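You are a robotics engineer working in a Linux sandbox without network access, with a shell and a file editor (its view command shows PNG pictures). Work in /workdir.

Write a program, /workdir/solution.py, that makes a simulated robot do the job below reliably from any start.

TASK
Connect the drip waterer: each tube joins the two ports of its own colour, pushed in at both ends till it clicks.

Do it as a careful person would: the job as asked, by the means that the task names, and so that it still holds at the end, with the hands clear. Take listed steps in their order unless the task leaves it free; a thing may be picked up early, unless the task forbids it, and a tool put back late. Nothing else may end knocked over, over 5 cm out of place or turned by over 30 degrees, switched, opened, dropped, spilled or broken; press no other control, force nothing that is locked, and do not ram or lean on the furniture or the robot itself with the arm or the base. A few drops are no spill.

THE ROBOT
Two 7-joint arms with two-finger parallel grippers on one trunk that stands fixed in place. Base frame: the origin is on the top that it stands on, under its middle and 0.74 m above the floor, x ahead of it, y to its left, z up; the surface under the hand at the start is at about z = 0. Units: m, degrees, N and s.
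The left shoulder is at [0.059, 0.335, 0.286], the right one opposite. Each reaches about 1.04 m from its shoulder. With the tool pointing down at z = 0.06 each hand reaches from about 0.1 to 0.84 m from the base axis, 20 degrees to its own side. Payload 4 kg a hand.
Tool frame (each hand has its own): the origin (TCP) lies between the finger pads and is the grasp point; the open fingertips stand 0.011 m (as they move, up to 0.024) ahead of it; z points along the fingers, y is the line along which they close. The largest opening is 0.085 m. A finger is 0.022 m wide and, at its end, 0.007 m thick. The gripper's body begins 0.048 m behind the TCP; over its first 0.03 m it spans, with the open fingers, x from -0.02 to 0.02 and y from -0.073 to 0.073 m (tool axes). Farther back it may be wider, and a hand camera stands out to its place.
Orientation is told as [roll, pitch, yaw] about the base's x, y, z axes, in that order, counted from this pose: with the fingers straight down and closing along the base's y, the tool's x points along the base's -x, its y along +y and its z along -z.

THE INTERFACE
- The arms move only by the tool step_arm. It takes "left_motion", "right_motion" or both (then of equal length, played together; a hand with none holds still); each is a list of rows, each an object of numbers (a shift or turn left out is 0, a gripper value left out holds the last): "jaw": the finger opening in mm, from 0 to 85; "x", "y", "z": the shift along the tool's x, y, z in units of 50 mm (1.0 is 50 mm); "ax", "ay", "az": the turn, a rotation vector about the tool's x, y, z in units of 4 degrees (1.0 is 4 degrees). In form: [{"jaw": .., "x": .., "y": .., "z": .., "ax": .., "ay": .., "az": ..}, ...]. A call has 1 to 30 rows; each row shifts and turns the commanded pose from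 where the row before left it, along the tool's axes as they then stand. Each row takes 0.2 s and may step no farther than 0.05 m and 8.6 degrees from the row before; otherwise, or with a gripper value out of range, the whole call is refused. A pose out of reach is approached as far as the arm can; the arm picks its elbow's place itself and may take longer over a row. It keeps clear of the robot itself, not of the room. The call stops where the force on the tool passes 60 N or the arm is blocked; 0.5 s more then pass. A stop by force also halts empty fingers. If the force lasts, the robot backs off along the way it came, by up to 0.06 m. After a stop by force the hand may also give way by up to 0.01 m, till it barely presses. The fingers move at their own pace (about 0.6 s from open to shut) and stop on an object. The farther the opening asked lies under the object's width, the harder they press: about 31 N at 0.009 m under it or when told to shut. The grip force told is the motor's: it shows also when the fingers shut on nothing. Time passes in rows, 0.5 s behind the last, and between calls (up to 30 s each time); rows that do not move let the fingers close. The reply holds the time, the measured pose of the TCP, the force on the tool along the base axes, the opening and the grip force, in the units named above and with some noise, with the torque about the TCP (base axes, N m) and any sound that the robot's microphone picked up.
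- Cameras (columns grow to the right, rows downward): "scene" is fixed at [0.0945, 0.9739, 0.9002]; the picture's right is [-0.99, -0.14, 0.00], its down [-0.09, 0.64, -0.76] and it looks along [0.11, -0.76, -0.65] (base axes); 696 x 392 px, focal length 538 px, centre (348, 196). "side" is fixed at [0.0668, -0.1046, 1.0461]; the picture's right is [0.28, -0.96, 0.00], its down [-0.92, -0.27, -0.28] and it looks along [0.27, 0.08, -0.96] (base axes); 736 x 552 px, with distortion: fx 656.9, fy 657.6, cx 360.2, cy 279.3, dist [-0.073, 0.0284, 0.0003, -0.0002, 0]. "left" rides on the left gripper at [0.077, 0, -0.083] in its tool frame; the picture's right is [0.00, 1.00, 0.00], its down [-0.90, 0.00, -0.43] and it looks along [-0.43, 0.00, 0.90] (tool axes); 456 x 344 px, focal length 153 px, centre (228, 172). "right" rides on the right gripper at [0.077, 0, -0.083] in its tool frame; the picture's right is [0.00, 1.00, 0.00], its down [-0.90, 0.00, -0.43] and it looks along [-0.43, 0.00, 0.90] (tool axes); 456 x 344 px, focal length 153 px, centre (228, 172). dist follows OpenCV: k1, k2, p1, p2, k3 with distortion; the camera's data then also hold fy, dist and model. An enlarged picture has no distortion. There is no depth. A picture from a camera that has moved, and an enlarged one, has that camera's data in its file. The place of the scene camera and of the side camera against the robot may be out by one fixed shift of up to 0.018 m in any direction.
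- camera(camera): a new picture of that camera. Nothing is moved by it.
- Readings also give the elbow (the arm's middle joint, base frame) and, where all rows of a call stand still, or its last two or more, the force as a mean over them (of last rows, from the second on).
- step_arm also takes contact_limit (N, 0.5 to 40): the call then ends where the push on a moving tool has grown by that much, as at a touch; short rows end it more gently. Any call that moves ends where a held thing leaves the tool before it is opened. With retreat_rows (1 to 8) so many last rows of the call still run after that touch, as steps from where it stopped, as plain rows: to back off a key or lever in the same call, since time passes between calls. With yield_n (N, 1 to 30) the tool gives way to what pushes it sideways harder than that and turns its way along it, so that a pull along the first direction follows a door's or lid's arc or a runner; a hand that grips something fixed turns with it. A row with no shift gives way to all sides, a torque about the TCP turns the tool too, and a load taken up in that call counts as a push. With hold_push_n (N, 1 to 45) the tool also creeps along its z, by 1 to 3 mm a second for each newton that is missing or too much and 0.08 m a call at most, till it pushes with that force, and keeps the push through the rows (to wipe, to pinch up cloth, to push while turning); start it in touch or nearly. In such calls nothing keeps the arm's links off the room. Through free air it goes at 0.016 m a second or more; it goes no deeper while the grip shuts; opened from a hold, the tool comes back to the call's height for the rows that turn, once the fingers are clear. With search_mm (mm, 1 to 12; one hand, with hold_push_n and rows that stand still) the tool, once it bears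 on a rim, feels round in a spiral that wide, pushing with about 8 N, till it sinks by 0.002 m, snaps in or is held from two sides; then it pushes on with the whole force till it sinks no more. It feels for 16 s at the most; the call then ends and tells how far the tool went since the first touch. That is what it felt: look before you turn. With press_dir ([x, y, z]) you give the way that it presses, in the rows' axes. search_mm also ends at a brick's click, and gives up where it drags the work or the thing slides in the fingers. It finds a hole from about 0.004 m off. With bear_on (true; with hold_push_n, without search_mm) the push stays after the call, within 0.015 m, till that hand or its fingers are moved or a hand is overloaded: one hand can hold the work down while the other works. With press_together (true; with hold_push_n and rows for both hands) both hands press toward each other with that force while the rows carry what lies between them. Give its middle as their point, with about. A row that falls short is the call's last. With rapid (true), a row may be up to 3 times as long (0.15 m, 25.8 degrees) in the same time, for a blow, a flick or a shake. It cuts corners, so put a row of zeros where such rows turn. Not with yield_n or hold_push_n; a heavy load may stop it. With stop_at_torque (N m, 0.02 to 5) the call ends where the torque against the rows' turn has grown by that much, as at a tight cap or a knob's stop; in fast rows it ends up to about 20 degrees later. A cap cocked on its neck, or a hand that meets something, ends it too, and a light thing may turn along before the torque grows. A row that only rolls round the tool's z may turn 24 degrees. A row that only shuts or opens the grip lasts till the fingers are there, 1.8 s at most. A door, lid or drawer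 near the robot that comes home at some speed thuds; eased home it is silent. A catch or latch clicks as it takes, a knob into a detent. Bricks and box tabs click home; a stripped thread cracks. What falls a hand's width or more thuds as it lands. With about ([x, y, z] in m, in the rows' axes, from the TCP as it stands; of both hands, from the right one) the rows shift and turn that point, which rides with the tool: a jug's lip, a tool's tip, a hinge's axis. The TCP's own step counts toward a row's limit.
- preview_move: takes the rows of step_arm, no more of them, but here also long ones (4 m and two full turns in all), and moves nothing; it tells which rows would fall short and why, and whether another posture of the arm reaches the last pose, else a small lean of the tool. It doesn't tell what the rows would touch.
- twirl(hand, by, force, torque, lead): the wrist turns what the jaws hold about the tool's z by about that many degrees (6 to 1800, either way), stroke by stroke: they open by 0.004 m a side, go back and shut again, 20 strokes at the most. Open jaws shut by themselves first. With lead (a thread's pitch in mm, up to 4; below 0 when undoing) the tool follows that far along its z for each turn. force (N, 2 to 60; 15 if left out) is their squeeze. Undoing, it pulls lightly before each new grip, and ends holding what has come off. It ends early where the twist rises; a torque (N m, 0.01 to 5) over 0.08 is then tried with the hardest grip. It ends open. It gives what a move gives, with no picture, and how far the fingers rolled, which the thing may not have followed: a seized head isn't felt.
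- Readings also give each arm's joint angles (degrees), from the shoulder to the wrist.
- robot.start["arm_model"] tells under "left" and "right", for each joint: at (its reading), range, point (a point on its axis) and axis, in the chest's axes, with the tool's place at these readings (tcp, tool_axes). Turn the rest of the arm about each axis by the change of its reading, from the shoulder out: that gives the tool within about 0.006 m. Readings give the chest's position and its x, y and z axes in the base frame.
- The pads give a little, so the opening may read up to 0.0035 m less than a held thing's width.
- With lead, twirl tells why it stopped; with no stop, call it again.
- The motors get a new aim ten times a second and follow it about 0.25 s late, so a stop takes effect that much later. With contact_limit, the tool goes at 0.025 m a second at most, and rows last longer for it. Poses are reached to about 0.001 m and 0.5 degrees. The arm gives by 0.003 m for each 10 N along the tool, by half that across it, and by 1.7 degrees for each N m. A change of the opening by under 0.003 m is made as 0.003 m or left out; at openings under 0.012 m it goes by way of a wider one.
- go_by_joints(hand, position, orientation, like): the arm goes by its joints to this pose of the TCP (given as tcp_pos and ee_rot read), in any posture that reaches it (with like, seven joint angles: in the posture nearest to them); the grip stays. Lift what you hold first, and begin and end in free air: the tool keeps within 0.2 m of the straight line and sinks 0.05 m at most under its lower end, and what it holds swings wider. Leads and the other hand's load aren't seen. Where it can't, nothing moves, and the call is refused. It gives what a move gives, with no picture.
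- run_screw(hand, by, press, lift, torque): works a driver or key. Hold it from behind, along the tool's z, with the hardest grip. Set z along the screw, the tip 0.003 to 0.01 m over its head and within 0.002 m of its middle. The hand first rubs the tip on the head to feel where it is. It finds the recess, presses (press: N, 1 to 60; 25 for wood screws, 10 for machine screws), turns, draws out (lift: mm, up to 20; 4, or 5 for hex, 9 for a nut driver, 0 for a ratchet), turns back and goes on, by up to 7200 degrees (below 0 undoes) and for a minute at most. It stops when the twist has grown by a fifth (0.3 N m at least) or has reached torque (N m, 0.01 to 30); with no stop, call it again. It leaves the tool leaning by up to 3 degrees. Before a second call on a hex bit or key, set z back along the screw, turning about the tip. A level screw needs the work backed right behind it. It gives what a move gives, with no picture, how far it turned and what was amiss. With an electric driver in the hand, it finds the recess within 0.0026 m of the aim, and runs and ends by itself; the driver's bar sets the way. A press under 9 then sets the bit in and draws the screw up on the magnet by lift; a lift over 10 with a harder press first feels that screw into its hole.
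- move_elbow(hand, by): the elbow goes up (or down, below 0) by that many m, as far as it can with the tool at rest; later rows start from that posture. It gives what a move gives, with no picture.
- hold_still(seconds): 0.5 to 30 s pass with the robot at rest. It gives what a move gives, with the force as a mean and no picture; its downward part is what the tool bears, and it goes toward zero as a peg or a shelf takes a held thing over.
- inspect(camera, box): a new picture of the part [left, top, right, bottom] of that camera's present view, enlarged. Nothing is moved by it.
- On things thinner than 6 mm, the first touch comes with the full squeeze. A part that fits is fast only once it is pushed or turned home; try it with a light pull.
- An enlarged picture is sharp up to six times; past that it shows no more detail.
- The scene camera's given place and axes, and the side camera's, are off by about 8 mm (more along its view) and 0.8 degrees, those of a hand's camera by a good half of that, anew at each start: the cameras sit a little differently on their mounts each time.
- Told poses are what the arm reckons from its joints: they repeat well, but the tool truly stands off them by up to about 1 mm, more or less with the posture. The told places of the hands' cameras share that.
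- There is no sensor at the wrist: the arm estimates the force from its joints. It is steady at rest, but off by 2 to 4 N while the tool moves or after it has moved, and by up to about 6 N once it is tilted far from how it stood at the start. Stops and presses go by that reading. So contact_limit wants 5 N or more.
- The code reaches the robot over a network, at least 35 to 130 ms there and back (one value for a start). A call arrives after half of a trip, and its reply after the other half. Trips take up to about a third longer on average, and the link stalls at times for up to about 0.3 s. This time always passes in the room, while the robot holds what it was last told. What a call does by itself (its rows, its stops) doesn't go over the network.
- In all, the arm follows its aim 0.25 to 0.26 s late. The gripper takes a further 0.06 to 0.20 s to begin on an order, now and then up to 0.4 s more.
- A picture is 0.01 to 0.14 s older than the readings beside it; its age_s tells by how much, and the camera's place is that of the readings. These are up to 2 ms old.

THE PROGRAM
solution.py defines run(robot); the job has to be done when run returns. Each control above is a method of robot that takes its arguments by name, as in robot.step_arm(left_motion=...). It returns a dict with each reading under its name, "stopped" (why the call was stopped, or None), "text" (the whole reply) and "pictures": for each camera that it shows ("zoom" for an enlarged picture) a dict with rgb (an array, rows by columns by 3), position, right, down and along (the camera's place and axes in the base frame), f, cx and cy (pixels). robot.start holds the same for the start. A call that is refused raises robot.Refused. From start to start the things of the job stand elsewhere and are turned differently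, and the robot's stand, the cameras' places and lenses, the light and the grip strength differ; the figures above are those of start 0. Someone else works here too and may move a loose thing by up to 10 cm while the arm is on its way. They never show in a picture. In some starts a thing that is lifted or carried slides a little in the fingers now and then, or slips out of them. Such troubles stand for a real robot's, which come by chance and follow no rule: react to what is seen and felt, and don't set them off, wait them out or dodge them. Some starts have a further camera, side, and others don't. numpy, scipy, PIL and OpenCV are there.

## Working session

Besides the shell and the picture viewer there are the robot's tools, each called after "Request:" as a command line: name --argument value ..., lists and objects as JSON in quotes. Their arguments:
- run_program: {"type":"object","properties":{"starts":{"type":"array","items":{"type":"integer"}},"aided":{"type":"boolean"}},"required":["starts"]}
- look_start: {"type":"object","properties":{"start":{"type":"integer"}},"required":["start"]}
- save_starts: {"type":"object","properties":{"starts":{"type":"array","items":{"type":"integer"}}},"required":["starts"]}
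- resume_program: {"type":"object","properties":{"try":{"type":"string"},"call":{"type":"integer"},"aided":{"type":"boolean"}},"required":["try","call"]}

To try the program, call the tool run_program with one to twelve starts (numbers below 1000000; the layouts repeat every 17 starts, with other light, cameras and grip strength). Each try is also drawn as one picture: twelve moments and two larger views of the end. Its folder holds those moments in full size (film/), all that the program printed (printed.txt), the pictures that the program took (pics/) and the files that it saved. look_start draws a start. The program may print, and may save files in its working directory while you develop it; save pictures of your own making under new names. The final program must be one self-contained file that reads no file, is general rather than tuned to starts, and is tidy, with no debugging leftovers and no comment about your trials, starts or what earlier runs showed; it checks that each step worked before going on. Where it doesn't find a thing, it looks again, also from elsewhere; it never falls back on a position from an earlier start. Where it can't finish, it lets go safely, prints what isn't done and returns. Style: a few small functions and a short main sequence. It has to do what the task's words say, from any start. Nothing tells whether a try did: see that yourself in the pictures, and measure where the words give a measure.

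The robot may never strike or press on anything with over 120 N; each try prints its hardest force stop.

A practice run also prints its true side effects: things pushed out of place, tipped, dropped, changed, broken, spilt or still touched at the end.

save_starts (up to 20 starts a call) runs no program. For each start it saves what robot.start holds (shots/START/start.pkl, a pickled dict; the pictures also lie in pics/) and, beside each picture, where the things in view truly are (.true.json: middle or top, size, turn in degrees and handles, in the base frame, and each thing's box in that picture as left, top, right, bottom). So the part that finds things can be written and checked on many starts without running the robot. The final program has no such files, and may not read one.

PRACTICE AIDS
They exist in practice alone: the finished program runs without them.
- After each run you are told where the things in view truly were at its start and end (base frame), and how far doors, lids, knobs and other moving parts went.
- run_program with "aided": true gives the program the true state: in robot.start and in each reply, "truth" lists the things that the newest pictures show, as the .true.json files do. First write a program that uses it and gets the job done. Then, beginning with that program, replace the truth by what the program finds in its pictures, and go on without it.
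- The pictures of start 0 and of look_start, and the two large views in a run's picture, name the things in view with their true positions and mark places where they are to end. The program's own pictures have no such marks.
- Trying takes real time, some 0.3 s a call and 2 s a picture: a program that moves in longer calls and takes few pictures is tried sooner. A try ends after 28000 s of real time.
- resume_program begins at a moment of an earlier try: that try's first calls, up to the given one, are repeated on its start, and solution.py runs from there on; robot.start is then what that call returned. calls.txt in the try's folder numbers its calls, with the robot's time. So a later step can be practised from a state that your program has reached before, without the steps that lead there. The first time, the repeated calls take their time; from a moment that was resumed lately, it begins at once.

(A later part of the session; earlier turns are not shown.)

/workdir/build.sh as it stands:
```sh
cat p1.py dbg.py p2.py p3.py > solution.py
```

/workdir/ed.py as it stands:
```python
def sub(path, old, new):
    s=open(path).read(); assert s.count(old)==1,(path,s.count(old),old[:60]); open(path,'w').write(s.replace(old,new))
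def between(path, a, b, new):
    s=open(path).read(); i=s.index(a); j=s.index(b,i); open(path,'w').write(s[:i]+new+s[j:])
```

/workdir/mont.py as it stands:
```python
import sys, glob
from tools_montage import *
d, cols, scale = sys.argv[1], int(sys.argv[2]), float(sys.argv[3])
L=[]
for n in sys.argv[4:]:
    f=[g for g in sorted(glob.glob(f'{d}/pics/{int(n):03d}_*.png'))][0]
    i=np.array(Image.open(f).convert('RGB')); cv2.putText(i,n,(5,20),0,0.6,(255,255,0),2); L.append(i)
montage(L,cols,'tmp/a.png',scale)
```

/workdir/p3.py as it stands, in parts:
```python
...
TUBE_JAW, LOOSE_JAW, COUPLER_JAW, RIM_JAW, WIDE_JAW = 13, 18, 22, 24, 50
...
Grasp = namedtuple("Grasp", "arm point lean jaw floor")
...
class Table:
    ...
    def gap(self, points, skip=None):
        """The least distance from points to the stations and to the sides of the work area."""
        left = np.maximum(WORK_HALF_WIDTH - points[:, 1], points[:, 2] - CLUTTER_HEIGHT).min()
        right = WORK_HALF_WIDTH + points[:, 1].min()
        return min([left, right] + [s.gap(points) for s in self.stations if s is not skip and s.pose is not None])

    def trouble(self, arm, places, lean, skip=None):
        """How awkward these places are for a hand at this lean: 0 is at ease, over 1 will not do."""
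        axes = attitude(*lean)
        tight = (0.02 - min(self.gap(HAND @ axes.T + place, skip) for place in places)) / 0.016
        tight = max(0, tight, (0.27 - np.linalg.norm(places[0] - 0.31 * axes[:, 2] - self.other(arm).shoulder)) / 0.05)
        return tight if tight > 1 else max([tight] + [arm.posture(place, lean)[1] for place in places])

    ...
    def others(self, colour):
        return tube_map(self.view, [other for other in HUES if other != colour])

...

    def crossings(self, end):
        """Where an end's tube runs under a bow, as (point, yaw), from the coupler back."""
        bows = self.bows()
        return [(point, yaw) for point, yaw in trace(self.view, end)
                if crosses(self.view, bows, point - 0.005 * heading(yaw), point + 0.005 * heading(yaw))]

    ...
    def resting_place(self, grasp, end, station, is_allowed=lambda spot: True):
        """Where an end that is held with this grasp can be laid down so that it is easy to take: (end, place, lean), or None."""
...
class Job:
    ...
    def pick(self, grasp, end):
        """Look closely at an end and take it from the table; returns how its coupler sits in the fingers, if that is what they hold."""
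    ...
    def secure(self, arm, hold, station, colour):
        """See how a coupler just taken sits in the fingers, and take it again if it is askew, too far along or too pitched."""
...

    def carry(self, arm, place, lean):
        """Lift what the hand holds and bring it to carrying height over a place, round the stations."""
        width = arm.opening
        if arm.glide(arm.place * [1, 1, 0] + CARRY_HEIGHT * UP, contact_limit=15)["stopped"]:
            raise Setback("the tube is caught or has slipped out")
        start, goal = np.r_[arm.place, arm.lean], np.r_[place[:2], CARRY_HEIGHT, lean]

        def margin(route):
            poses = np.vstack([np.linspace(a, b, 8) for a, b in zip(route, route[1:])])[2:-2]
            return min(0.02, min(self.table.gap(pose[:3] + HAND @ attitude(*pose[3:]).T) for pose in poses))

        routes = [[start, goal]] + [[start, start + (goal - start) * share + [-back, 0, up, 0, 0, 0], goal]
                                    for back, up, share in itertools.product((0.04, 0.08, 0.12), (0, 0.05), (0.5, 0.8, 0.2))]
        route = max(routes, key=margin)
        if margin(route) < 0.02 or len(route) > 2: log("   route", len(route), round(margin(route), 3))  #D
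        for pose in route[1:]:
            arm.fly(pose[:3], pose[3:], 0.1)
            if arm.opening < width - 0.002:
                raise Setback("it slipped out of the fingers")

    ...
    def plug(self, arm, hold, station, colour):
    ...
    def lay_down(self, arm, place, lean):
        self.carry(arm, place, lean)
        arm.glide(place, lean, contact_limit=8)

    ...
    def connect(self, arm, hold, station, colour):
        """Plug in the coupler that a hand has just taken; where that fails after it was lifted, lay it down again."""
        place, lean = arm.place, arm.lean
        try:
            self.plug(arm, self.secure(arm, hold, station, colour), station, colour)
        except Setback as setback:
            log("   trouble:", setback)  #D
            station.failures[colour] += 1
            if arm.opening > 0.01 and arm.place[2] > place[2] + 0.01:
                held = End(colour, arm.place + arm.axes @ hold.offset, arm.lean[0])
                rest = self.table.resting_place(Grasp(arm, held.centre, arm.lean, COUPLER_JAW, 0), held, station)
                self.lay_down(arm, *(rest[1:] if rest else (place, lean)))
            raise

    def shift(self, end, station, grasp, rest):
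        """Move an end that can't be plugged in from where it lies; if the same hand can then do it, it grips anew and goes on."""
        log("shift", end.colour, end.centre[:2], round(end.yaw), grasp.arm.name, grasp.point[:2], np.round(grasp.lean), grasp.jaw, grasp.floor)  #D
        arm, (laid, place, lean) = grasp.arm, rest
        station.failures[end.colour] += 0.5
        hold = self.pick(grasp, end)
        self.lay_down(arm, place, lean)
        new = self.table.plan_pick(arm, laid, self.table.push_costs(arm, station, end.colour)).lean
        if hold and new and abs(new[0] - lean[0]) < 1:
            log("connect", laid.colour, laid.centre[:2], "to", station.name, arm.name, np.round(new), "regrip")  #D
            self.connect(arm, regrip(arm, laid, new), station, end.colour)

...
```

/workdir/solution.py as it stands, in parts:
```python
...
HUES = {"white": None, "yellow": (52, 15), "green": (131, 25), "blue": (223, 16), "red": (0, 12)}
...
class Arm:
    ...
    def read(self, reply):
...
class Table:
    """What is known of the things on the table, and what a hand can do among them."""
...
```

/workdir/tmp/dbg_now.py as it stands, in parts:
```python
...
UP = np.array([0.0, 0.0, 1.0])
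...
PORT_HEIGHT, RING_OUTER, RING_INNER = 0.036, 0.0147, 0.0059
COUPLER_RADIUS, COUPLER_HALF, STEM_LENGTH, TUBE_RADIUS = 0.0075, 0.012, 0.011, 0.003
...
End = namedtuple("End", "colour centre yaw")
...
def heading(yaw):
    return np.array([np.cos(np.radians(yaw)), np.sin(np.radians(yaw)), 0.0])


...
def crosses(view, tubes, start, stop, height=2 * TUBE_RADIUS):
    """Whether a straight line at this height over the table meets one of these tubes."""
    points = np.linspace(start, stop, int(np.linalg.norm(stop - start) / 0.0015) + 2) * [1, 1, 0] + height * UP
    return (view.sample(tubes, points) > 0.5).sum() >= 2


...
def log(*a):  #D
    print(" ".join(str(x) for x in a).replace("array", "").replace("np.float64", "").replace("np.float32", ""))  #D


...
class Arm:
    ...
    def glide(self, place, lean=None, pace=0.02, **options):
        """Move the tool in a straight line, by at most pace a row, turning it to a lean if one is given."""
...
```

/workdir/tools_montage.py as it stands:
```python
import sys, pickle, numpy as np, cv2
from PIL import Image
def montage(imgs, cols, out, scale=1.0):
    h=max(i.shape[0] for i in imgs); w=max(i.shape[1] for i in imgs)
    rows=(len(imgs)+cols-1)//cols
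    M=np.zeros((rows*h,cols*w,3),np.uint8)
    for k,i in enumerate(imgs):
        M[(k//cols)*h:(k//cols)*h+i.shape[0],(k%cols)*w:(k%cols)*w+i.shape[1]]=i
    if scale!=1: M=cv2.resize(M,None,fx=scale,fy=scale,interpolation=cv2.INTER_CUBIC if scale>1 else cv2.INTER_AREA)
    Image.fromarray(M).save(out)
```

View /workdir/tmp/b.png

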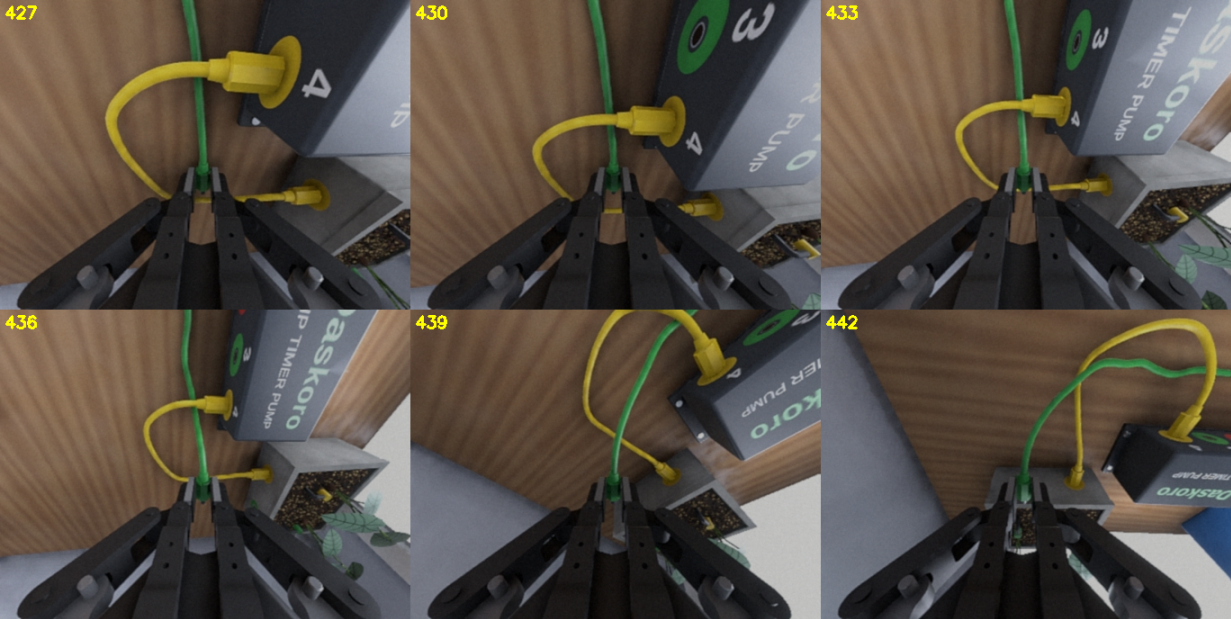

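Request:
resume_program --try "059_start291" --call 378

```text
start 291: the program ran to its end; ended at 592 s after 15 calls; force stops 0; side effects: dw tube green b is still touched; dw tube yellow is still touched; picture: runs/061_start291/film.png
truly, at the start (base frame, m): red tube middle [0.286, 0.124, 0.003]; red coupler middle [0.341, 0.398, 0.007], turned -13.0 degrees; red coupler middle [0.231, -0.15, 0.007], turned -13.0 degrees; blue tube middle [0.414, -0.04, 0.003]; blue coupler middle [0.418, 0.209, 0.007], turned -3.0 degrees; blue coupler middle [0.409, -0.29, 0.007], turned -3.0 degrees; green tube middle [0.443, -0.046, 0.004]; green coupler middle [0.43, 0.138, 0.007], turned 3.0 degrees; green coupler middle [0.457, -0.23, 0.007], turned 3.0 degrees; yellow tube middle [0.378, -0.216, 0.004]; yellow coupler middle [0.375, -0.061, 0.007], turned 0.0 degrees; yellow coupler middle [0.382, -0.37, 0.007], turned 0.0 degrees; white tube middle [0.383, 0.171, 0.004]; white coupler middle [0.379, 0.315, 0.007], turned 0.0 degrees; white coupler middle [0.386, 0.027, 0.007], turned 0.0 degrees; water canister middle [0.607, 0.143, 0.083], turned -97.0 degrees
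truly, at the end (base frame, m): red tube middle [0.286, 0.124, 0.003]; red coupler middle [0.341, 0.398, 0.007], turned -13.0 degrees; red coupler middle [0.231, -0.15, 0.007], turned -14.0 degrees; blue tube middle [0.357, 0.125, 0.014]; blue coupler middle [0.465, 0.275, 0.036], turned -90.0 degrees; blue coupler middle [0.469, -0.015, 0.035], turned -1.0 degrees; green tube middle [0.425, -0.205, 0.03]; green coupler middle [0.441, -0.041, 0.007], turned 172.0 degrees; green coupler middle [0.525, -0.301, 0.084], turned -75.0 degrees; yellow tube middle [0.563, -0.312, 0.06]; yellow coupler middle [0.671, -0.361, 0.012], turned -49.0 degrees; yellow coupler middle [0.548, -0.228, 0.037], turned -97.0 degrees; white tube middle [0.404, 0.092, 0.027]; white coupler middle [0.482, 0.159, 0.036], turned -95.0 degrees; white coupler middle [0.469, 0.025, 0.035], turned -19.0 degrees; silver dragon planter middle [0.625, -0.264, 0.077], turned -87.0 degrees
start [ 0.4517 -0.2219  0.0289] [-86.  10.   8.] [2.3 1.2 2.7] 0.0151
None
half [ 0.4518 -0.2215  0.0648] [-86.  10.   8.] [ 1.2  2.4 -0.3] 0.0151
None
up [ 0.4518 -0.2215  0.105 ] [-86.  10.   8.] [ 1.6  1.  -1.6] 0.0151
way [ 0.4802 -0.2586  0.1044] [-45.  10.   0.] [ 0.7  5.3 -1.9] 0.0151
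     > None pop [ 0.5162 -0.3003  0.1054] [ 1.2  2.  -0.6] 590.6
over [ 0.5161 -0.3003  0.1053] [ 3. 12.  0.] [ 1.3  1.9 -0.6] 0.0151
```

```bash
cd /workdir && python mont.py runs/061_start291 4 0.7 $(ls runs/061_start291/pics/*_right.png | sed 's/.*\///; s/_.*//' | sort -n | tail -4)
```

```text
(no output)
```

View /workdir/tmp/a.png

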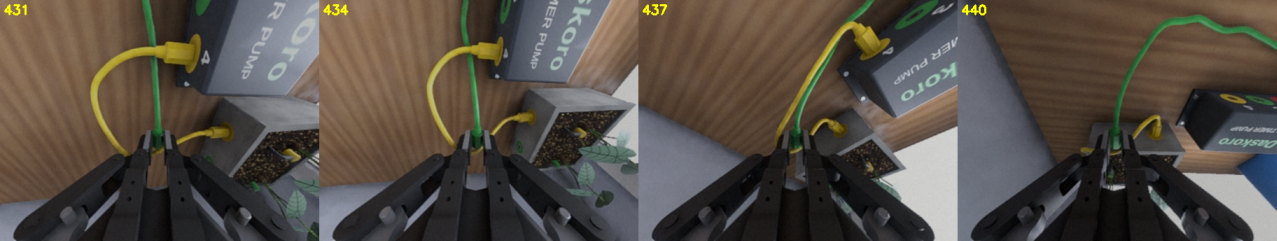

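```bash
cd /workdir && cat > e1_tmp.py <<'E'
from ed import *
sub('p3.py','''    def crossings(self, end):''','''    def is_hooked(self, end):
        """Whether another tube, or a plug, lies over a coupler or its stem, so that lifting the coupler would catch it."""
        ahead = heading(end.yaw)
        above = end.centre * [1, 1, 0] + PORT_HEIGHT * UP + np.outer([COUPLER_HALF, COUPLER_HALF + STEM_LENGTH], ahead)
        return self.gap(above) < 0.006 or crosses(self.view, self.others(end.colour), end.centre, end.centre + 0.04 * ahead, 0.015)

    def crossings(self, end):''')
sub('p3.py','''    def carry(self, arm, place, lean):''','''    def unhook(self, arm, end):
        """Draw an end that is about to be lifted back along the table, out from under what lies over it."""
        back = arm.place - 0.03 * heading(end.yaw) + 0.004 * UP
        if self.table.is_hooked(end) and self.table.trouble(arm, [back], arm.lean) <= 1:
            log("   unhook", end.colour, end.centre[:2], round(end.yaw))  #D
            arm.glide(back, contact_limit=8)
        elif self.table.is_hooked(end): log("   NO unhook", end.colour, end.centre[:2], round(end.yaw))  #D

    def carry(self, arm, place, lean):''')
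sub('p3.py','''            self.plug(arm, self.secure(arm, hold, station, colour), station, colour)
        except Setback as setback:
            log("   trouble:", setback)  #D
            station.failures[colour] += 1
            if arm.opening > 0.01 and arm.place[2] > place[2] + 0.01:
                held = End(colour, arm.place + arm.axes @ hold.offset, arm.lean[0])
                rest = self.table.resting_place(Grasp(arm, held.centre, arm.lean, COUPLER_JAW, 0), held, station)
''','''            hold = self.secure(arm, hold, station, colour)
            self.unhook(arm, held())
            self.plug(arm, hold, station, colour)
        except Setback as setback:
            log("   trouble:", setback)  #D
            station.failures[colour] += 1
            if arm.opening > 0.01 and arm.place[2] > place[2] + 0.01:
                rest = self.table.resting_place(Grasp(arm, held().centre, arm.lean, COUPLER_JAW, 0), held(), station)
''')
sub('p3.py','''lay it down again."""
        place, lean = arm.place, arm.lean
''','''lay it down again."""
        def held():
            return End(colour, arm.place + arm.axes @ hold.offset, arm.lean[0])

        place, lean = arm.place, arm.lean
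''')
sub('p3.py','''        hold = self.pick(grasp, end)
        self.lay_down(arm, place, lean)
''','''        hold = self.pick(grasp, end)
        self.unhook(arm, end)
        self.lay_down(arm, place, lean)
''')
E
python e1_tmp.py && sh build.sh && python t_lint.py | head -3; cat final.sh; grep -n "as setback" p3.py; for d in runs/059_*; do s=${d##*start}; case $s in 291|308) continue;; esac; echo "== $s ($((s%17))) $(grep -E '^connect' $d/printed.txt | awk '{printf "%s", substr($2,1,1)}')"; grep -E "^shift|Setback|come out|reseat|pop|RIM|TIP|SOMEONE" $d/printed.txt | cut -c1-105; done
```

```text
unused def run
unused globals []
write-only attrs ['goal']
cat p1.py p2.py p3.py | grep -v '#D$' > solution.py
649:        except Setback as setback:
752:    except (Setback, robot.Refused, ValueError, cv2.error) as setback:
== 254 (16) yywwggbbrr
shift yellow [ 0.4413 -0.0165] 76 left [ 0.4413 -0.0165] [ 76.  20. -15.] 22 0
shift green [ 0.3333 -0.0796] 101 left [ 0.3333 -0.0796] [101.   0.   0.] 22 0.0051
== 273 (1) wwbbyyggrr
shift green [0.3335 0.0029] 80 left [0.3335 0.0029] [80.  0.  0.] 22 0.0051
== 276 (4) yywwbbbggrr
shift white [0.3671 0.2484] 89 left [0.3671 0.2484] [89.  0.  0.] 22 0.0051
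shift blue [ 0.379  -0.1872] -79 right [ 0.379  -0.1872] [-79.  10.   0.] 22 0.0051
Setback: the coupler has got away from between the fingers
== 280 (8) wwyyggbbrr
shift white [ 0.4396 -0.0406] -50 right [ 0.4084 -0.0084] [-40.   0.   0.] 13 0
   in [-9.3 -0.1 -1.1] [ 0.7  1.4 -0.6] RIM
shift blue [0.2631 0.2193] 62 right [0.2631 0.2193] [-118.    0.    0.] 22 0.0051
shift red [0.2284 0.3987] 101 left [0.2284 0.3987] [101.  10.  15.] 22 0
== 282 (10) yyyggwwbbrr
shift yellow [ 0.3607 -0.103 ] 98 left [ 0.3607 -0.103 ] [98.  0.  0.] 22 0.0051
Setback: the coupler has got away from between the fingers
shift blue [ 0.2906 -0.1395] -97 right [ 0.2906 -0.1395] [-97.  10.   0.] 22 0.0051
shift red [0.2471 0.3968] 91 left [0.2471 0.3968] [91. 10. 15.] 22 0
== 283 (11) yywwbbggrr
shift yellow [0.4395 0.0756] 99 left [0.4395 0.0756] [99.  0.  0.] 22 0
shift white [0.3929 0.0169] -45 right [0.3929 0.0169] [-45.   0.   0.] 22 0.0051
shift blue [ 0.4032 -0.1535] -80 right [ 0.3981 -0.1189] [-85.   0.   0.] 13 0
shift red [0.1832 0.3446] 95 right [0.1832 0.3446] [-265.   20.   15.] 22 0
== 284 (12) ggwwyyybbrr
shift yellow [ 0.2806 -0.0619] 119 left [ 0.2806 -0.0619] [119.   0.   0.] 22 0.0051
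Setback: the coupler has got away from between the fingers
   in [-9.  -0.3 -0.8] [-0.8  0.9 -0.8] RIM
shift blue [ 0.244  -0.1252] -109 right [ 0.244  -0.1252] [-109.   10.    0.] 22 0.0051
Setback: the fingers met something on their way down
shift blue [ 0.2446 -0.1253] -110 right [ 0.2446 -0.1253] [-110.   10.    0.] 22 0.0051
Setback: the fingers met something on their way down
shift blue [ 0.2447 -0.1242] -110 right [ 0.2856 -0.0168] [-115.    0.    0.] 13 0
shift red [0.249 0.402] 90 left [0.249 0.402] [90. 10. 15.] 22 0
== 286 (14) wwbbyyggrr
shift green [ 0.2566 -0.2564] -100 left [ 0.2566 -0.2564] [260.  10.   0.] 22 0.0051
== 290 (1) wwbbyyggrr
== 301 (12) ggwwyyybbrr
shift yellow [ 0.2795 -0.0635] 118 left [ 0.2795 -0.0635] [118.   0.   0.] 22 0.0051
Setback: the coupler has got away from between the fingers
shift blue [ 0.2428 -0.1247] -110 right [ 0.2428 -0.1247] [-110.   10.    0.] 22 0.0051
Setback: the fingers met something on their way down
shift blue [ 0.2429 -0.1259] -110 right [ 0.2429 -0.1259] [-110.   10.    0.] 22 0.0051
Setback: the fingers met something on their way down
shift blue [ 0.2437 -0.1242] -115 right [ 0.2875 -0.0182] [-115.    0.    0.] 13 0
shift red [0.2449 0.3994] 90 left [0.2449 0.3994] [90. 10. 15.] 22 0
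```

```bash
cd /workdir && cat > e1_tmp.py <<'E'
from ed import *
sub('p3.py','''        except Setback as setback:
            log("   trouble:", setback)  #D
''','''        except Setback:
''')
E
python e1_tmp.py && sh build.sh && python -c "import ast;ast.parse(open('solution.py').read())"
```

```text
(no output)
```

Request:
run_program --starts '[291,308,325,242,249,246,247,244]'

```text
start 291: the program ran to its end; ended at 809 s after 542 calls; force stops 0; side effects: none; picture: runs/062_start291/film.png
truly, at the start (base frame, m): red tube middle [0.286, 0.124, 0.003]; red coupler middle [0.341, 0.398, 0.007], turned -13.0 degrees; red coupler middle [0.231, -0.15, 0.007], turned -13.0 degrees; blue tube middle [0.414, -0.04, 0.003]; blue coupler middle [0.418, 0.209, 0.007], turned -3.0 degrees; blue coupler middle [0.409, -0.29, 0.007], turned -3.0 degrees; green tube middle [0.443, -0.046, 0.004]; green coupler middle [0.43, 0.138, 0.007], turned 3.0 degrees; green coupler middle [0.457, -0.23, 0.007], turned 3.0 degrees; yellow tube middle [0.378, -0.216, 0.004]; yellow coupler middle [0.375, -0.061, 0.007], turned 0.0 degrees; yellow coupler middle [0.382, -0.37, 0.007], turned 0.0 degrees; white tube middle [0.383, 0.171, 0.004]; white coupler middle [0.379, 0.315, 0.007], turned 0.0 degrees; white coupler middle [0.386, 0.027, 0.007], turned 0.0 degrees; water canister middle [0.607, 0.143, 0.083], turned -97.0 degrees
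truly, at the end (base frame, m): red tube middle [0.363, 0.146, 0.017]; red coupler middle [0.461, 0.355, 0.036], turned 109.0 degrees; red coupler middle [0.469, -0.055, 0.035], turned -19.0 degrees; blue tube middle [0.358, 0.121, 0.013]; blue coupler middle [0.465, 0.275, 0.036], turned -90.0 degrees; blue coupler middle [0.469, -0.015, 0.036], turned 6.0 degrees; green tube middle [0.435, -0.214, 0.02]; green coupler middle [0.469, -0.095, 0.036], turned -106.0 degrees; green coupler middle [0.551, -0.308, 0.036], turned -84.0 degrees; yellow tube middle [0.437, -0.206, 0.021]; yellow coupler middle [0.469, -0.135, 0.036], turned -97.0 degrees; yellow coupler middle [0.547, -0.228, 0.036], turned -77.0 degrees; white tube middle [0.404, 0.092, 0.028]; white coupler middle [0.482, 0.158, 0.036], turned -94.0 degrees; white coupler middle [0.469, 0.025, 0.036], turned -3.0 degrees
                                                                                                                                                                                                                                                                                                                                                                                                                                                                                                                                                                                                                                                                                                                                                                                                                                                                                                                                                                                                                                                                                                                                                                                                                                                                                                                                                                                                                                                                                                                                                              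                                                                                                                                                                                                                                                                                                                                                                                                                                                                                                                                                                                                                                                                                                                                                                                                                                                                                                                                                                                           
Every tube has clicked home at both ends.

start 308: the program ran to its end; ended at 897 s after 585 calls; force stops 0; side effects: none; picture: runs/062_start308/film.png
truly, at the start (base frame, m): red tube middle [0.286, 0.124, 0.003]; red coupler middle [0.341, 0.398, 0.007], turned -13.0 degrees; red coupler middle [0.231, -0.15, 0.007], turned -13.0 degrees; blue tube middle [0.414, -0.04, 0.003]; blue coupler middle [0.418, 0.209, 0.007], turned -3.0 degrees; blue coupler middle [0.409, -0.29, 0.007], turned -3.0 degrees; green tube middle [0.443, -0.046, 0.004]; green coupler middle [0.43, 0.138, 0.007], turned 3.0 degrees; green coupler middle [0.457, -0.23, 0.007], turned 3.0 degrees; yellow tube middle [0.378, -0.216, 0.004]; yellow coupler middle [0.375, -0.061, 0.007], turned 0.0 degrees; yellow coupler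 middle [0.382, -0.37, 0.007], turned 0.0 degrees; white tube middle [0.383, 0.171, 0.004]; white coupler middle [0.379, 0.315, 0.007], turned 0.0 degrees; white coupler middle [0.386, 0.027, 0.007], turned 0.0 degrees; water canister middle [0.607, 0.143, 0.083], turned -97.0 degrees
truly, at the end (base frame, m): red tube middle [0.364, 0.146, 0.017]; red coupler middle [0.461, 0.355, 0.036], turned 98.0 degrees; red coupler middle [0.469, -0.055, 0.036], turned 22.0 degrees; blue tube middle [0.358, 0.121, 0.013]; blue coupler middle [0.466, 0.275, 0.036], turned -88.0 degrees; blue coupler middle [0.469, -0.015, 0.036], turned -5.0 degrees; green tube middle [0.434, -0.21, 0.019]; green coupler middle [0.469, -0.095, 0.035], turned 176.0 degrees; green coupler middle [0.55, -0.306, 0.036], turned -86.0 degrees; yellow tube middle [0.438, -0.207, 0.021]; yellow coupler middle [0.469, -0.135, 0.036], turned 46.0 degrees; yellow coupler middle [0.549, -0.226, 0.036], turned -79.0 degrees; white tube middle [0.404, 0.092, 0.028]; white coupler middle [0.482, 0.158, 0.036], turned -92.0 degrees; white coupler middle [0.469, 0.025, 0.036], turned 12.0 degrees
                                                                                                                                                                                                                                                                                                                                                                                                                                                                                                                                                                                                                                                                                                                                                                                                                                                                                                                                                                                                                                                                                                                                                                                                                                                                    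                                                                                                                                                                                                                                                                                                                                                                                                                                                                                                                                                                                                                                                                                                                                                                                                                                                                                                                                                                                                                                                                                                                                                                                                                                                                                     
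Every tube has clicked home at both ends.

start 325: the program ran to its end; ended at 901 s after 578 calls; force stops 0; side effects: none; picture: runs/062_start325/film.png
truly, at the start (base frame, m): red tube middle [0.286, 0.123, 0.003]; red coupler middle [0.341, 0.398, 0.007], turned -13.0 degrees; red coupler middle [0.231, -0.15, 0.007], turned -13.0 degrees; blue tube middle [0.414, -0.041, 0.003]; blue coupler middle [0.419, 0.209, 0.007], turned -3.0 degrees; blue coupler middle [0.409, -0.29, 0.007], turned -3.0 degrees; green tube middle [0.443, -0.047, 0.004]; green coupler middle [0.43, 0.137, 0.007], turned 3.0 degrees; green coupler middle [0.457, -0.231, 0.007], turned 3.0 degrees; yellow tube middle [0.378, -0.216, 0.004]; yellow coupler middle [0.375, -0.062, 0.007], turned 0.0 degrees; yellow coupler middle [0.381, -0.371, 0.007], turned 0.0 degrees; white tube middle [0.383, 0.171, 0.004]; white coupler middle [0.379, 0.315, 0.007], turned 0.0 degrees; white coupler middle [0.387, 0.026, 0.007], turned 0.0 degrees; silver dragon planter middle [0.629, -0.247, 0.077], turned -103.0 degrees
truly, at the end (base frame, m): red tube middle [0.364, 0.145, 0.018]; red coupler middle [0.461, 0.355, 0.036], turned 98.0 degrees; red coupler middle [0.469, -0.055, 0.036], turned 33.0 degrees; blue tube middle [0.358, 0.121, 0.014]; blue coupler middle [0.466, 0.275, 0.036], turned -91.0 degrees; blue coupler middle [0.469, -0.015, 0.036], turned -149.0 degrees; green tube middle [0.434, -0.217, 0.02]; green coupler middle [0.469, -0.095, 0.036], turned -175.0 degrees; green coupler middle [0.551, -0.307, 0.036], turned -86.0 degrees; yellow tube middle [0.438, -0.204, 0.02]; yellow coupler middle [0.469, -0.135, 0.036], turned -14.0 degrees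; yellow coupler middle [0.55, -0.228, 0.036], turned -78.0 degrees; white tube middle [0.404, 0.091, 0.028]; white coupler middle [0.482, 0.158, 0.036], turned -93.0 degrees; white coupler middle [0.469, 0.025, 0.036], turned 12.0 degrees
                                                                                                                                                                                                                                                                                                                                                                                                                                                                                                                                                                                                                                                                                                                                                                                                                                                                                                                                                                                                                                                                                                                                                                                                                                                                                                                                                                                                                                                                                                                                                                                                                                                                                                                                                                                                                                                                                                                                                                                                                                                                                                                                                                                                                                                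                                                                                                                                                                                                                                                                                                         
Every tube has clicked home at both ends.

start 242: the program ran to its end; ended at 859 s after 574 calls; force stops 0; side effects: none; picture: runs/062_start242/film.png
truly, at the start (base frame, m): red tube middle [0.235, -0.008, 0.003]; red coupler middle [0.217, 0.271, 0.007], turned 2.0 degrees; red coupler middle [0.252, -0.287, 0.007], turned 1.0 degrees; blue tube middle [0.395, 0.083, 0.006]; blue coupler middle [0.329, 0.317, 0.008], turned 117.0 degrees; blue coupler middle [0.447, -0.156, 0.008], turned 112.0 degrees; green tube middle [0.347, -0.22, 0.004]; green coupler middle [0.305, -0.041, 0.007], turned 12.0 degrees; green coupler middle [0.391, -0.4, 0.007], turned 12.0 degrees; yellow tube middle [0.412, -0.128, 0.004]; yellow coupler middle [0.417, 0.026, 0.007], turned 1.0 degrees; yellow coupler middle [0.408, -0.282, 0.007], turned -1.0 degrees; white tube middle [0.366, 0.242, 0.004]; white coupler middle [0.384, 0.383, 0.007], turned 0.0 degrees; white coupler middle [0.335, 0.102, 0.007], turned -9.0 degrees; water canister middle [0.554, 0.139, 0.083], turned -95.0 degrees
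truly, at the end (base frame, m): red tube middle [0.335, 0.135, 0.015]; red coupler middle [0.409, 0.351, 0.036], turned -77.0 degrees; red coupler middle [0.469, -0.055, 0.036], turned 2.0 degrees; blue tube middle [0.34, 0.132, 0.017]; blue coupler middle [0.431, 0.274, 0.036], turned 108.0 degrees; blue coupler middle [0.469, -0.015, 0.035], turned 88.0 degrees; green tube middle [0.391, -0.216, 0.026]; green coupler middle [0.469, -0.095, 0.035], turned 177.0 degrees; green coupler middle [0.468, -0.333, 0.036], turned -88.0 degrees; yellow tube middle [0.396, -0.185, 0.018]; yellow coupler middle [0.469, -0.135, 0.036], turned -89.0 degrees; yellow coupler middle [0.468, -0.252, 0.036], turned 87.0 degrees; white tube middle [0.382, 0.074, 0.021]; white coupler middle [0.429, 0.151, 0.036], turned -97.0 degrees; white coupler middle [0.469, 0.025, 0.036], turned 85.0 degrees
                                                                                                                                                                                                                                                                                                                                                                                                                                                                                                                                                                                                                                                                                                                                                                                                                                                                                                                                                                                                                                                                                                                                                                                                                                                                                                                                                                                                                                                                                                                                                                 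                                                                                                                                                                                                                                                                                                                                                                                                                                                                                                                                                                                                                                                                                                                                                                                                                                                                                                                                                                                        
Every tube has clicked home at both ends.

start 249: the program ran to its end; ended at 892 s after 605 calls; force stops 0; side effects: none; picture: runs/062_start249/film.png
truly, at the start (base frame, m): red tube middle [0.209, 0.077, 0.003]; red coupler middle [0.182, 0.356, 0.007], turned 4.0 degrees; red coupler middle [0.236, -0.201, 0.007], turned 3.0 degrees; blue tube middle [0.371, 0.011, 0.003]; blue coupler middle [0.328, 0.257, 0.007], turned 8.0 degrees; blue coupler middle [0.415, -0.234, 0.007], turned 8.0 degrees; green tube middle [0.43, -0.236, 0.004]; green coupler middle [0.409, -0.053, 0.007], turned 5.0 degrees; green coupler middle [0.451, -0.42, 0.007], turned 5.0 degrees; yellow tube middle [0.46, -0.077, 0.004]; yellow coupler middle [0.438, 0.076, 0.007], turned 7.0 degrees; yellow coupler middle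 [0.482, -0.23, 0.007], turned 7.0 degrees; white tube middle [0.364, 0.243, 0.004]; white coupler middle [0.353, 0.387, 0.007], turned 3.0 degrees; white coupler middle [0.374, 0.099, 0.007], turned 3.0 degrees; silver dragon planter middle [0.581, -0.281, 0.077], turned -97.0 degrees
truly, at the end (base frame, m): red tube middle [0.368, 0.147, 0.016]; red coupler middle [0.469, 0.353, 0.036], turned 102.0 degrees; red coupler middle [0.469, -0.055, 0.036], turned 3.0 degrees; blue tube middle [0.36, 0.13, 0.013]; blue coupler middle [0.47, 0.273, 0.036], turned -95.0 degrees; blue coupler middle [0.469, -0.015, 0.035], turned 24.0 degrees; green tube middle [0.405, -0.21, 0.017]; green coupler middle [0.469, -0.095, 0.035], turned -178.0 degrees; green coupler middle [0.502, -0.312, 0.036], turned -91.0 degrees; yellow tube middle [0.412, -0.195, 0.023]; yellow coupler middle [0.469, -0.135, 0.036], turned -16.0 degrees; yellow coupler middle [0.511, -0.233, 0.036], turned 82.0 degrees; white tube middle [0.411, 0.086, 0.024]; white coupler middle [0.498, 0.149, 0.036], turned -98.0 degrees; white coupler middle [0.469, 0.025, 0.036], turned 25.0 degrees
                                                                                                                                                                                                                                                                                                                                                                                                                                                                                                                                                                                                                                                                                                                                                                                                                                                                                                                                                                                                                                                                                                                                                                                                                                                                    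                                                                                                                                                                                                                                                                                                                                                                                                                                                                                                                                                                                                                                                                                                                                                                                                                                                                                                                                                                                                                                                                                                                                                                                                                                                                                     
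Every tube has clicked home at both ends.

start 246: the program ran to its end; ended at 898 s after 602 calls; force stops 0; side effects: none; picture: runs/062_start246/film.png
truly, at the start (base frame, m): red tube middle [0.278, 0.136, 0.003]; red coupler middle [0.225, 0.41, 0.007], turned 12.0 degrees; red coupler middle [0.296, -0.142, 0.007], turned -8.0 degrees; blue tube middle [0.262, -0.067, 0.003]; blue coupler middle [0.262, 0.182, 0.007], turned -2.0 degrees; blue coupler middle [0.262, -0.317, 0.007], turned -2.0 degrees; green tube middle [0.381, -0.145, 0.004]; green coupler middle [0.318, 0.028, 0.007], turned 21.0 degrees; green coupler middle [0.445, -0.317, 0.007], turned 22.0 degrees; yellow tube middle [0.365, -0.189, 0.006]; yellow coupler middle [0.408, -0.041, 0.008], turned 68.0 degrees; yellow coupler middle [0.348, -0.342, 0.007], turned -7.0 degrees; white tube middle [0.395, 0.09, 0.004]; white coupler middle [0.36, 0.23, 0.007], turned 9.0 degrees; white coupler middle [0.43, -0.051, 0.007], turned 7.0 degrees; water canister middle [0.601, 0.134, 0.083], turned -94.0 degrees
truly, at the end (base frame, m): red tube middle [0.368, 0.127, 0.015]; red coupler middle [0.482, 0.341, 0.036], turned -61.0 degrees; red coupler middle [0.469, -0.055, 0.036], turned -78.0 degrees; blue tube middle [0.38, 0.123, 0.015]; blue coupler middle [0.514, 0.268, 0.036], turned 124.0 degrees; blue coupler middle [0.469, -0.015, 0.036], turned 93.0 degrees; green tube middle [0.403, -0.215, 0.024]; green coupler middle [0.469, -0.095, 0.036], turned -172.0 degrees; green coupler middle [0.497, -0.322, 0.036], turned -91.0 degrees; yellow tube middle [0.409, -0.202, 0.021]; yellow coupler middle [0.469, -0.135, 0.036], turned -180.0 degrees; yellow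 coupler middle [0.502, -0.242, 0.036], turned -88.0 degrees; white tube middle [0.399, 0.081, 0.024]; white coupler middle [0.475, 0.142, 0.036], turned -99.0 degrees; white coupler middle [0.469, 0.025, 0.035], turned 7.0 degrees
                                                                                                                                                                                                                                                                                                                                                                                                                                                                                                                                                                                                                                                                                                                                                                                                                                                                                                                                                                                                                                                                                                                                                                                                                                                                                                                                                                                                                                                                                                                                                                                                                                                                                                                                                                                                                                                                                                                                                                                                                                                                                                                                                                                                                                                        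                                                                                                                                                                                                                                                                                                 
Every tube has clicked home at both ends.

start 247: the program ran to its end; ended at 778 s after 509 calls; force stops 0; side effects: none; picture: runs/062_start247/film.png
truly, at the start (base frame, m): red tube middle [0.226, -0.047, 0.003]; red coupler middle [0.248, 0.232, 0.007], turned -6.0 degrees; red coupler middle [0.205, -0.325, 0.007], turned -7.0 degrees; blue tube middle [0.277, 0.1, 0.003]; blue coupler middle [0.291, 0.349, 0.007], turned -5.0 degrees; blue coupler middle [0.263, -0.149, 0.007], turned -5.0 degrees; green tube middle [0.33, -0.212, 0.004]; green coupler middle [0.295, -0.03, 0.007], turned 9.0 degrees; green coupler middle [0.365, -0.393, 0.007], turned 9.0 degrees; yellow tube middle [0.454, -0.271, 0.004]; yellow coupler middle [0.433, -0.118, 0.007], turned 7.0 degrees; yellow coupler middle [0.476, -0.424, 0.007], turned 7.0 degrees; white tube middle [0.405, 0.166, 0.004]; white coupler middle [0.429, 0.309, 0.007], turned -10.0 degrees; white coupler middle [0.382, 0.024, 0.007], turned -11.0 degrees; silver dragon planter middle [0.552, -0.29, 0.077], turned -100.0 degrees
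truly, at the end (base frame, m): red tube middle [0.359, 0.124, 0.014]; red coupler middle [0.467, 0.336, 0.036], turned -70.0 degrees; red coupler middle [0.469, -0.055, 0.036], turned 8.0 degrees; blue tube middle [0.373, 0.107, 0.015]; blue coupler middle [0.498, 0.262, 0.036], turned 115.0 degrees; blue coupler middle [0.469, -0.015, 0.036], turned 47.0 degrees; green tube middle [0.388, -0.206, 0.02]; green coupler middle [0.469, -0.095, 0.035], turned -177.0 degrees; green coupler middle [0.471, -0.316, 0.036], turned -102.0 degrees; yellow tube middle [0.398, -0.193, 0.023]; yellow coupler middle [0.469, -0.135, 0.036], turned 172.0 degrees; yellow coupler middle [0.485, -0.237, 0.036], turned -95.0 degrees; white tube middle [0.399, 0.074, 0.023]; white coupler middle [0.476, 0.136, 0.035], turned -97.0 degrees; white coupler middle [0.469, 0.025, 0.035], turned -2.0 degrees
                                                                                                                                                                                                                                                                                                                                                                                                                                                                                                                                                                                                                                                                                                                                                                                                                                                                                                                                                                                                                                                                                                                                                                                                                                                                                                                                                                                                                                                                                                                                                              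                                                                                                                                                                                                                                                                                                                                                                                                                                                                                                                                                                                                                                                                                                                                                                                                                                                                                                                                                                                           
Every tube has clicked home at both ends.

start 244: the program ran to its end; ended at 759 s after 488 calls; force stops 0; side effects: none; picture: runs/062_start244/film.png
truly, at the start (base frame, m): red tube middle [0.193, 0.015, 0.003]; red coupler middle [0.201, 0.294, 0.007], turned -4.0 degrees; red coupler middle [0.185, -0.264, 0.007], turned -4.0 degrees; blue tube middle [0.293, 0.112, 0.003]; blue coupler middle [0.328, 0.359, 0.007], turned -10.0 degrees; blue coupler middle [0.257, -0.135, 0.007], turned -10.0 degrees; green tube middle [0.332, -0.193, 0.004]; green coupler middle [0.338, -0.008, 0.007], turned -3.0 degrees; green coupler middle [0.326, -0.377, 0.007], turned -3.0 degrees; yellow tube middle [0.437, -0.133, 0.004]; yellow coupler middle [0.422, 0.021, 0.007], turned 4.0 degrees; yellow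 coupler middle [0.452, -0.286, 0.007], turned 4.0 degrees; white tube middle [0.405, 0.074, 0.004]; white coupler middle [0.41, 0.218, 0.007], turned -3.0 degrees; white coupler middle [0.399, -0.07, 0.007], turned -4.0 degrees; water canister middle [0.573, 0.144, 0.083], turned -94.0 degrees
truly, at the end (base frame, m): red tube middle [0.372, 0.147, 0.017]; red coupler middle [0.482, 0.35, 0.036], turned -88.0 degrees; red coupler middle [0.469, -0.055, 0.036], turned -4.0 degrees; blue tube middle [0.367, 0.122, 0.014]; blue coupler middle [0.487, 0.27, 0.036], turned 98.0 degrees; blue coupler middle [0.469, -0.015, 0.036], turned 1.0 degrees; green tube middle [0.389, -0.214, 0.023]; green coupler middle [0.469, -0.095, 0.036], turned 168.0 degrees; green coupler middle [0.467, -0.325, 0.036], turned -87.0 degrees; yellow tube middle [0.39, -0.198, 0.019]; yellow coupler middle [0.469, -0.135, 0.035], turned -106.0 degrees; yellow coupler middle [0.467, -0.244, 0.036], turned -86.0 degrees; white tube middle [0.387, 0.081, 0.025]; white coupler middle [0.448, 0.152, 0.036], turned 90.0 degrees; white coupler middle [0.469, 0.025, 0.035], turned 76.0 degrees
                                                                                                                                                                                                                                                                                                                                                                                                                                                                                                                                                                                                                                                                                                                                                                                                                                                                                                                                                                                                                                                                                                                                                                                                                                                           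                                                                                                                                                                                                                                                                                                                                                                                                                                                                                                                                                                                                                                                                                                                                                                                                                                                                                                                                                                                                                                                                                                                                                                                                                                                                                              
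Every tube has clicked home at both ends.
```

```bash
cd /workdir && mkdir -p tmp/keep062 && cp p1.py p2.py p3.py tmp/keep062/; for d in runs/062_*; do s=${d##*start}; echo "== $s ($((s%17))) $(grep -E '^connect' $d/printed.txt | awk '{printf "%s", substr($2,1,1)}')"; grep -E "^shift|Setback|come out|reseat|pop|TIP|SOMEONE|unhook" $d/printed.txt | cut -c1-105; done
```

```text
== 242 (4) yywwwwbbggrr
shift white [0.3692 0.2497] 91 left [0.3692 0.2497] [91.  0.  0.] 22 0.0051
Setback: the coupler has got away from between the fingers
shift white [0.3205 0.2123] 104 left [0.3205 0.2123] [104.  10.   0.] 22 0.0051
Setback: the coupler has got away from between the fingers
shift blue [ 0.3757 -0.1943] -83 right [ 0.3757 -0.1943] [-83.   0.   0.] 22 0.0051
   unhook blue [ 0.3757 -0.1943] -83
== 244 (6) yywwggbbrr
== 246 (8) wwyyggbbrrr
shift white [ 0.4385 -0.0402] -48 right [ 0.4066 -0.0086] [-38.   0.   0.] 13 0
shift white [ 0.3538 -0.0191] -63 right [ 0.3538 -0.0191] [-63.   0.   0.] 22 0.0051
   unhook white [ 0.3869 -0.0132] -63
shift blue [0.264  0.2168] 62 right [0.264  0.2168] [-118.    0.    0.] 22 0.0051
   unhook blue [0.264  0.2168] 62
shift red [0.228  0.3983] 102 left [0.228  0.3983] [102.  10.  15.] 22 0
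Setback: the coupler has got away from between the fingers
== 247 (9) wwyyggbbrr
shift yellow [ 0.4333 -0.1199] 98 left [ 0.4333 -0.1199] [ 98.  10. -15.] 22 0
== 249 (11) yywwbbggrr
shift yellow [0.4375 0.075 ] 98 left [0.4375 0.075 ] [98.  0.  0.] 22 0
shift white [0.3897 0.0154] -47 right [0.3897 0.0154] [-47.   0.   0.] 22 0.0051
shift blue [ 0.4008 -0.1532] -78 right [ 0.3944 -0.1188] [-83.   0.   0.] 13 0
   unhook green [ 0.4144 -0.0453] 64
shift red [0.1849 0.3445] 95 right [0.1849 0.3445] [-265.   20.   15.] 22 0
== 291 (2) wwbbyyggrr
shift blue [ 0.4005 -0.1606] -83 right [ 0.4005 -0.1606] [-83.  10.   0.] 22 0.0051
   unhook green [ 0.455  -0.2273] -86
   unhook green [ 0.4201 -0.0297] 84
== 308 (2) wwbbyyggrr
shift blue [ 0.4025 -0.1578] -83 right [ 0.4025 -0.1578] [-83.   0.   0.] 22 0.0051
   unhook green [ 0.4584 -0.2296] -86
shift green [ 0.4249 -0.0256] 84 right [ 0.4217 -0.0705] [-271.   10.    0.] 13 0
   NO unhook green [ 0.4249 -0.0256] 84
== 325 (2) wwbbyyggrr
shift blue [ 0.4015 -0.1602] -83 right [ 0.4015 -0.1602] [-83.  10.   0.] 22 0.0051
   unhook yellow [ 0.368  -0.0419] 90
   unhook green [ 0.4578 -0.2284] -86
shift green [ 0.424  -0.0278] 85 right [ 0.4229 -0.0626] [-265.  -10.    0.] 13 0
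   unhook green [ 0.424  -0.0278] 85
```

```bash
cd /workdir && cat > tmp/stress_order.py <<'E'

_run = run
def run(robot):
    rng = np.random.default_rng(int(abs(robot.start["right_tcp_pos"][0]) * 1e4 + robot.start["pictures"]["left"]["rgb"].sum()) % 100000)
    fixed = [str(c) for c in rng.permutation(list(HUES))]
    print("STRESS", fixed)
    Table.hindrance = lambda self, a, b: int(fixed.index(a) > fixed.index(b))
    _run(robot)
E
cat > lg2.sh <<'E'
for d in runs/$1_*; do s=${d##*start}; echo "== $s ($((s%17))) $(grep -E '^connect' $d/printed.txt | awk '{printf "%s", substr($2,1,1)}') shifts $(grep -c '^shift' $d/printed.txt) unhooks $(grep -c '  unhook' $d/printed.txt) $(tail -1 $d/printed.txt | grep Not | cut -c1-150)"; grep -E "Setback|come out|reseat|pop|SOMEONE|NO unhook|thud" $d/printed.txt | cut -c1-95 | uniq -c | sed 's/^ *//'; done
E
sh build.sh; cat tmp/stress_order.py >> solution.py
```

```text
(no output)
```

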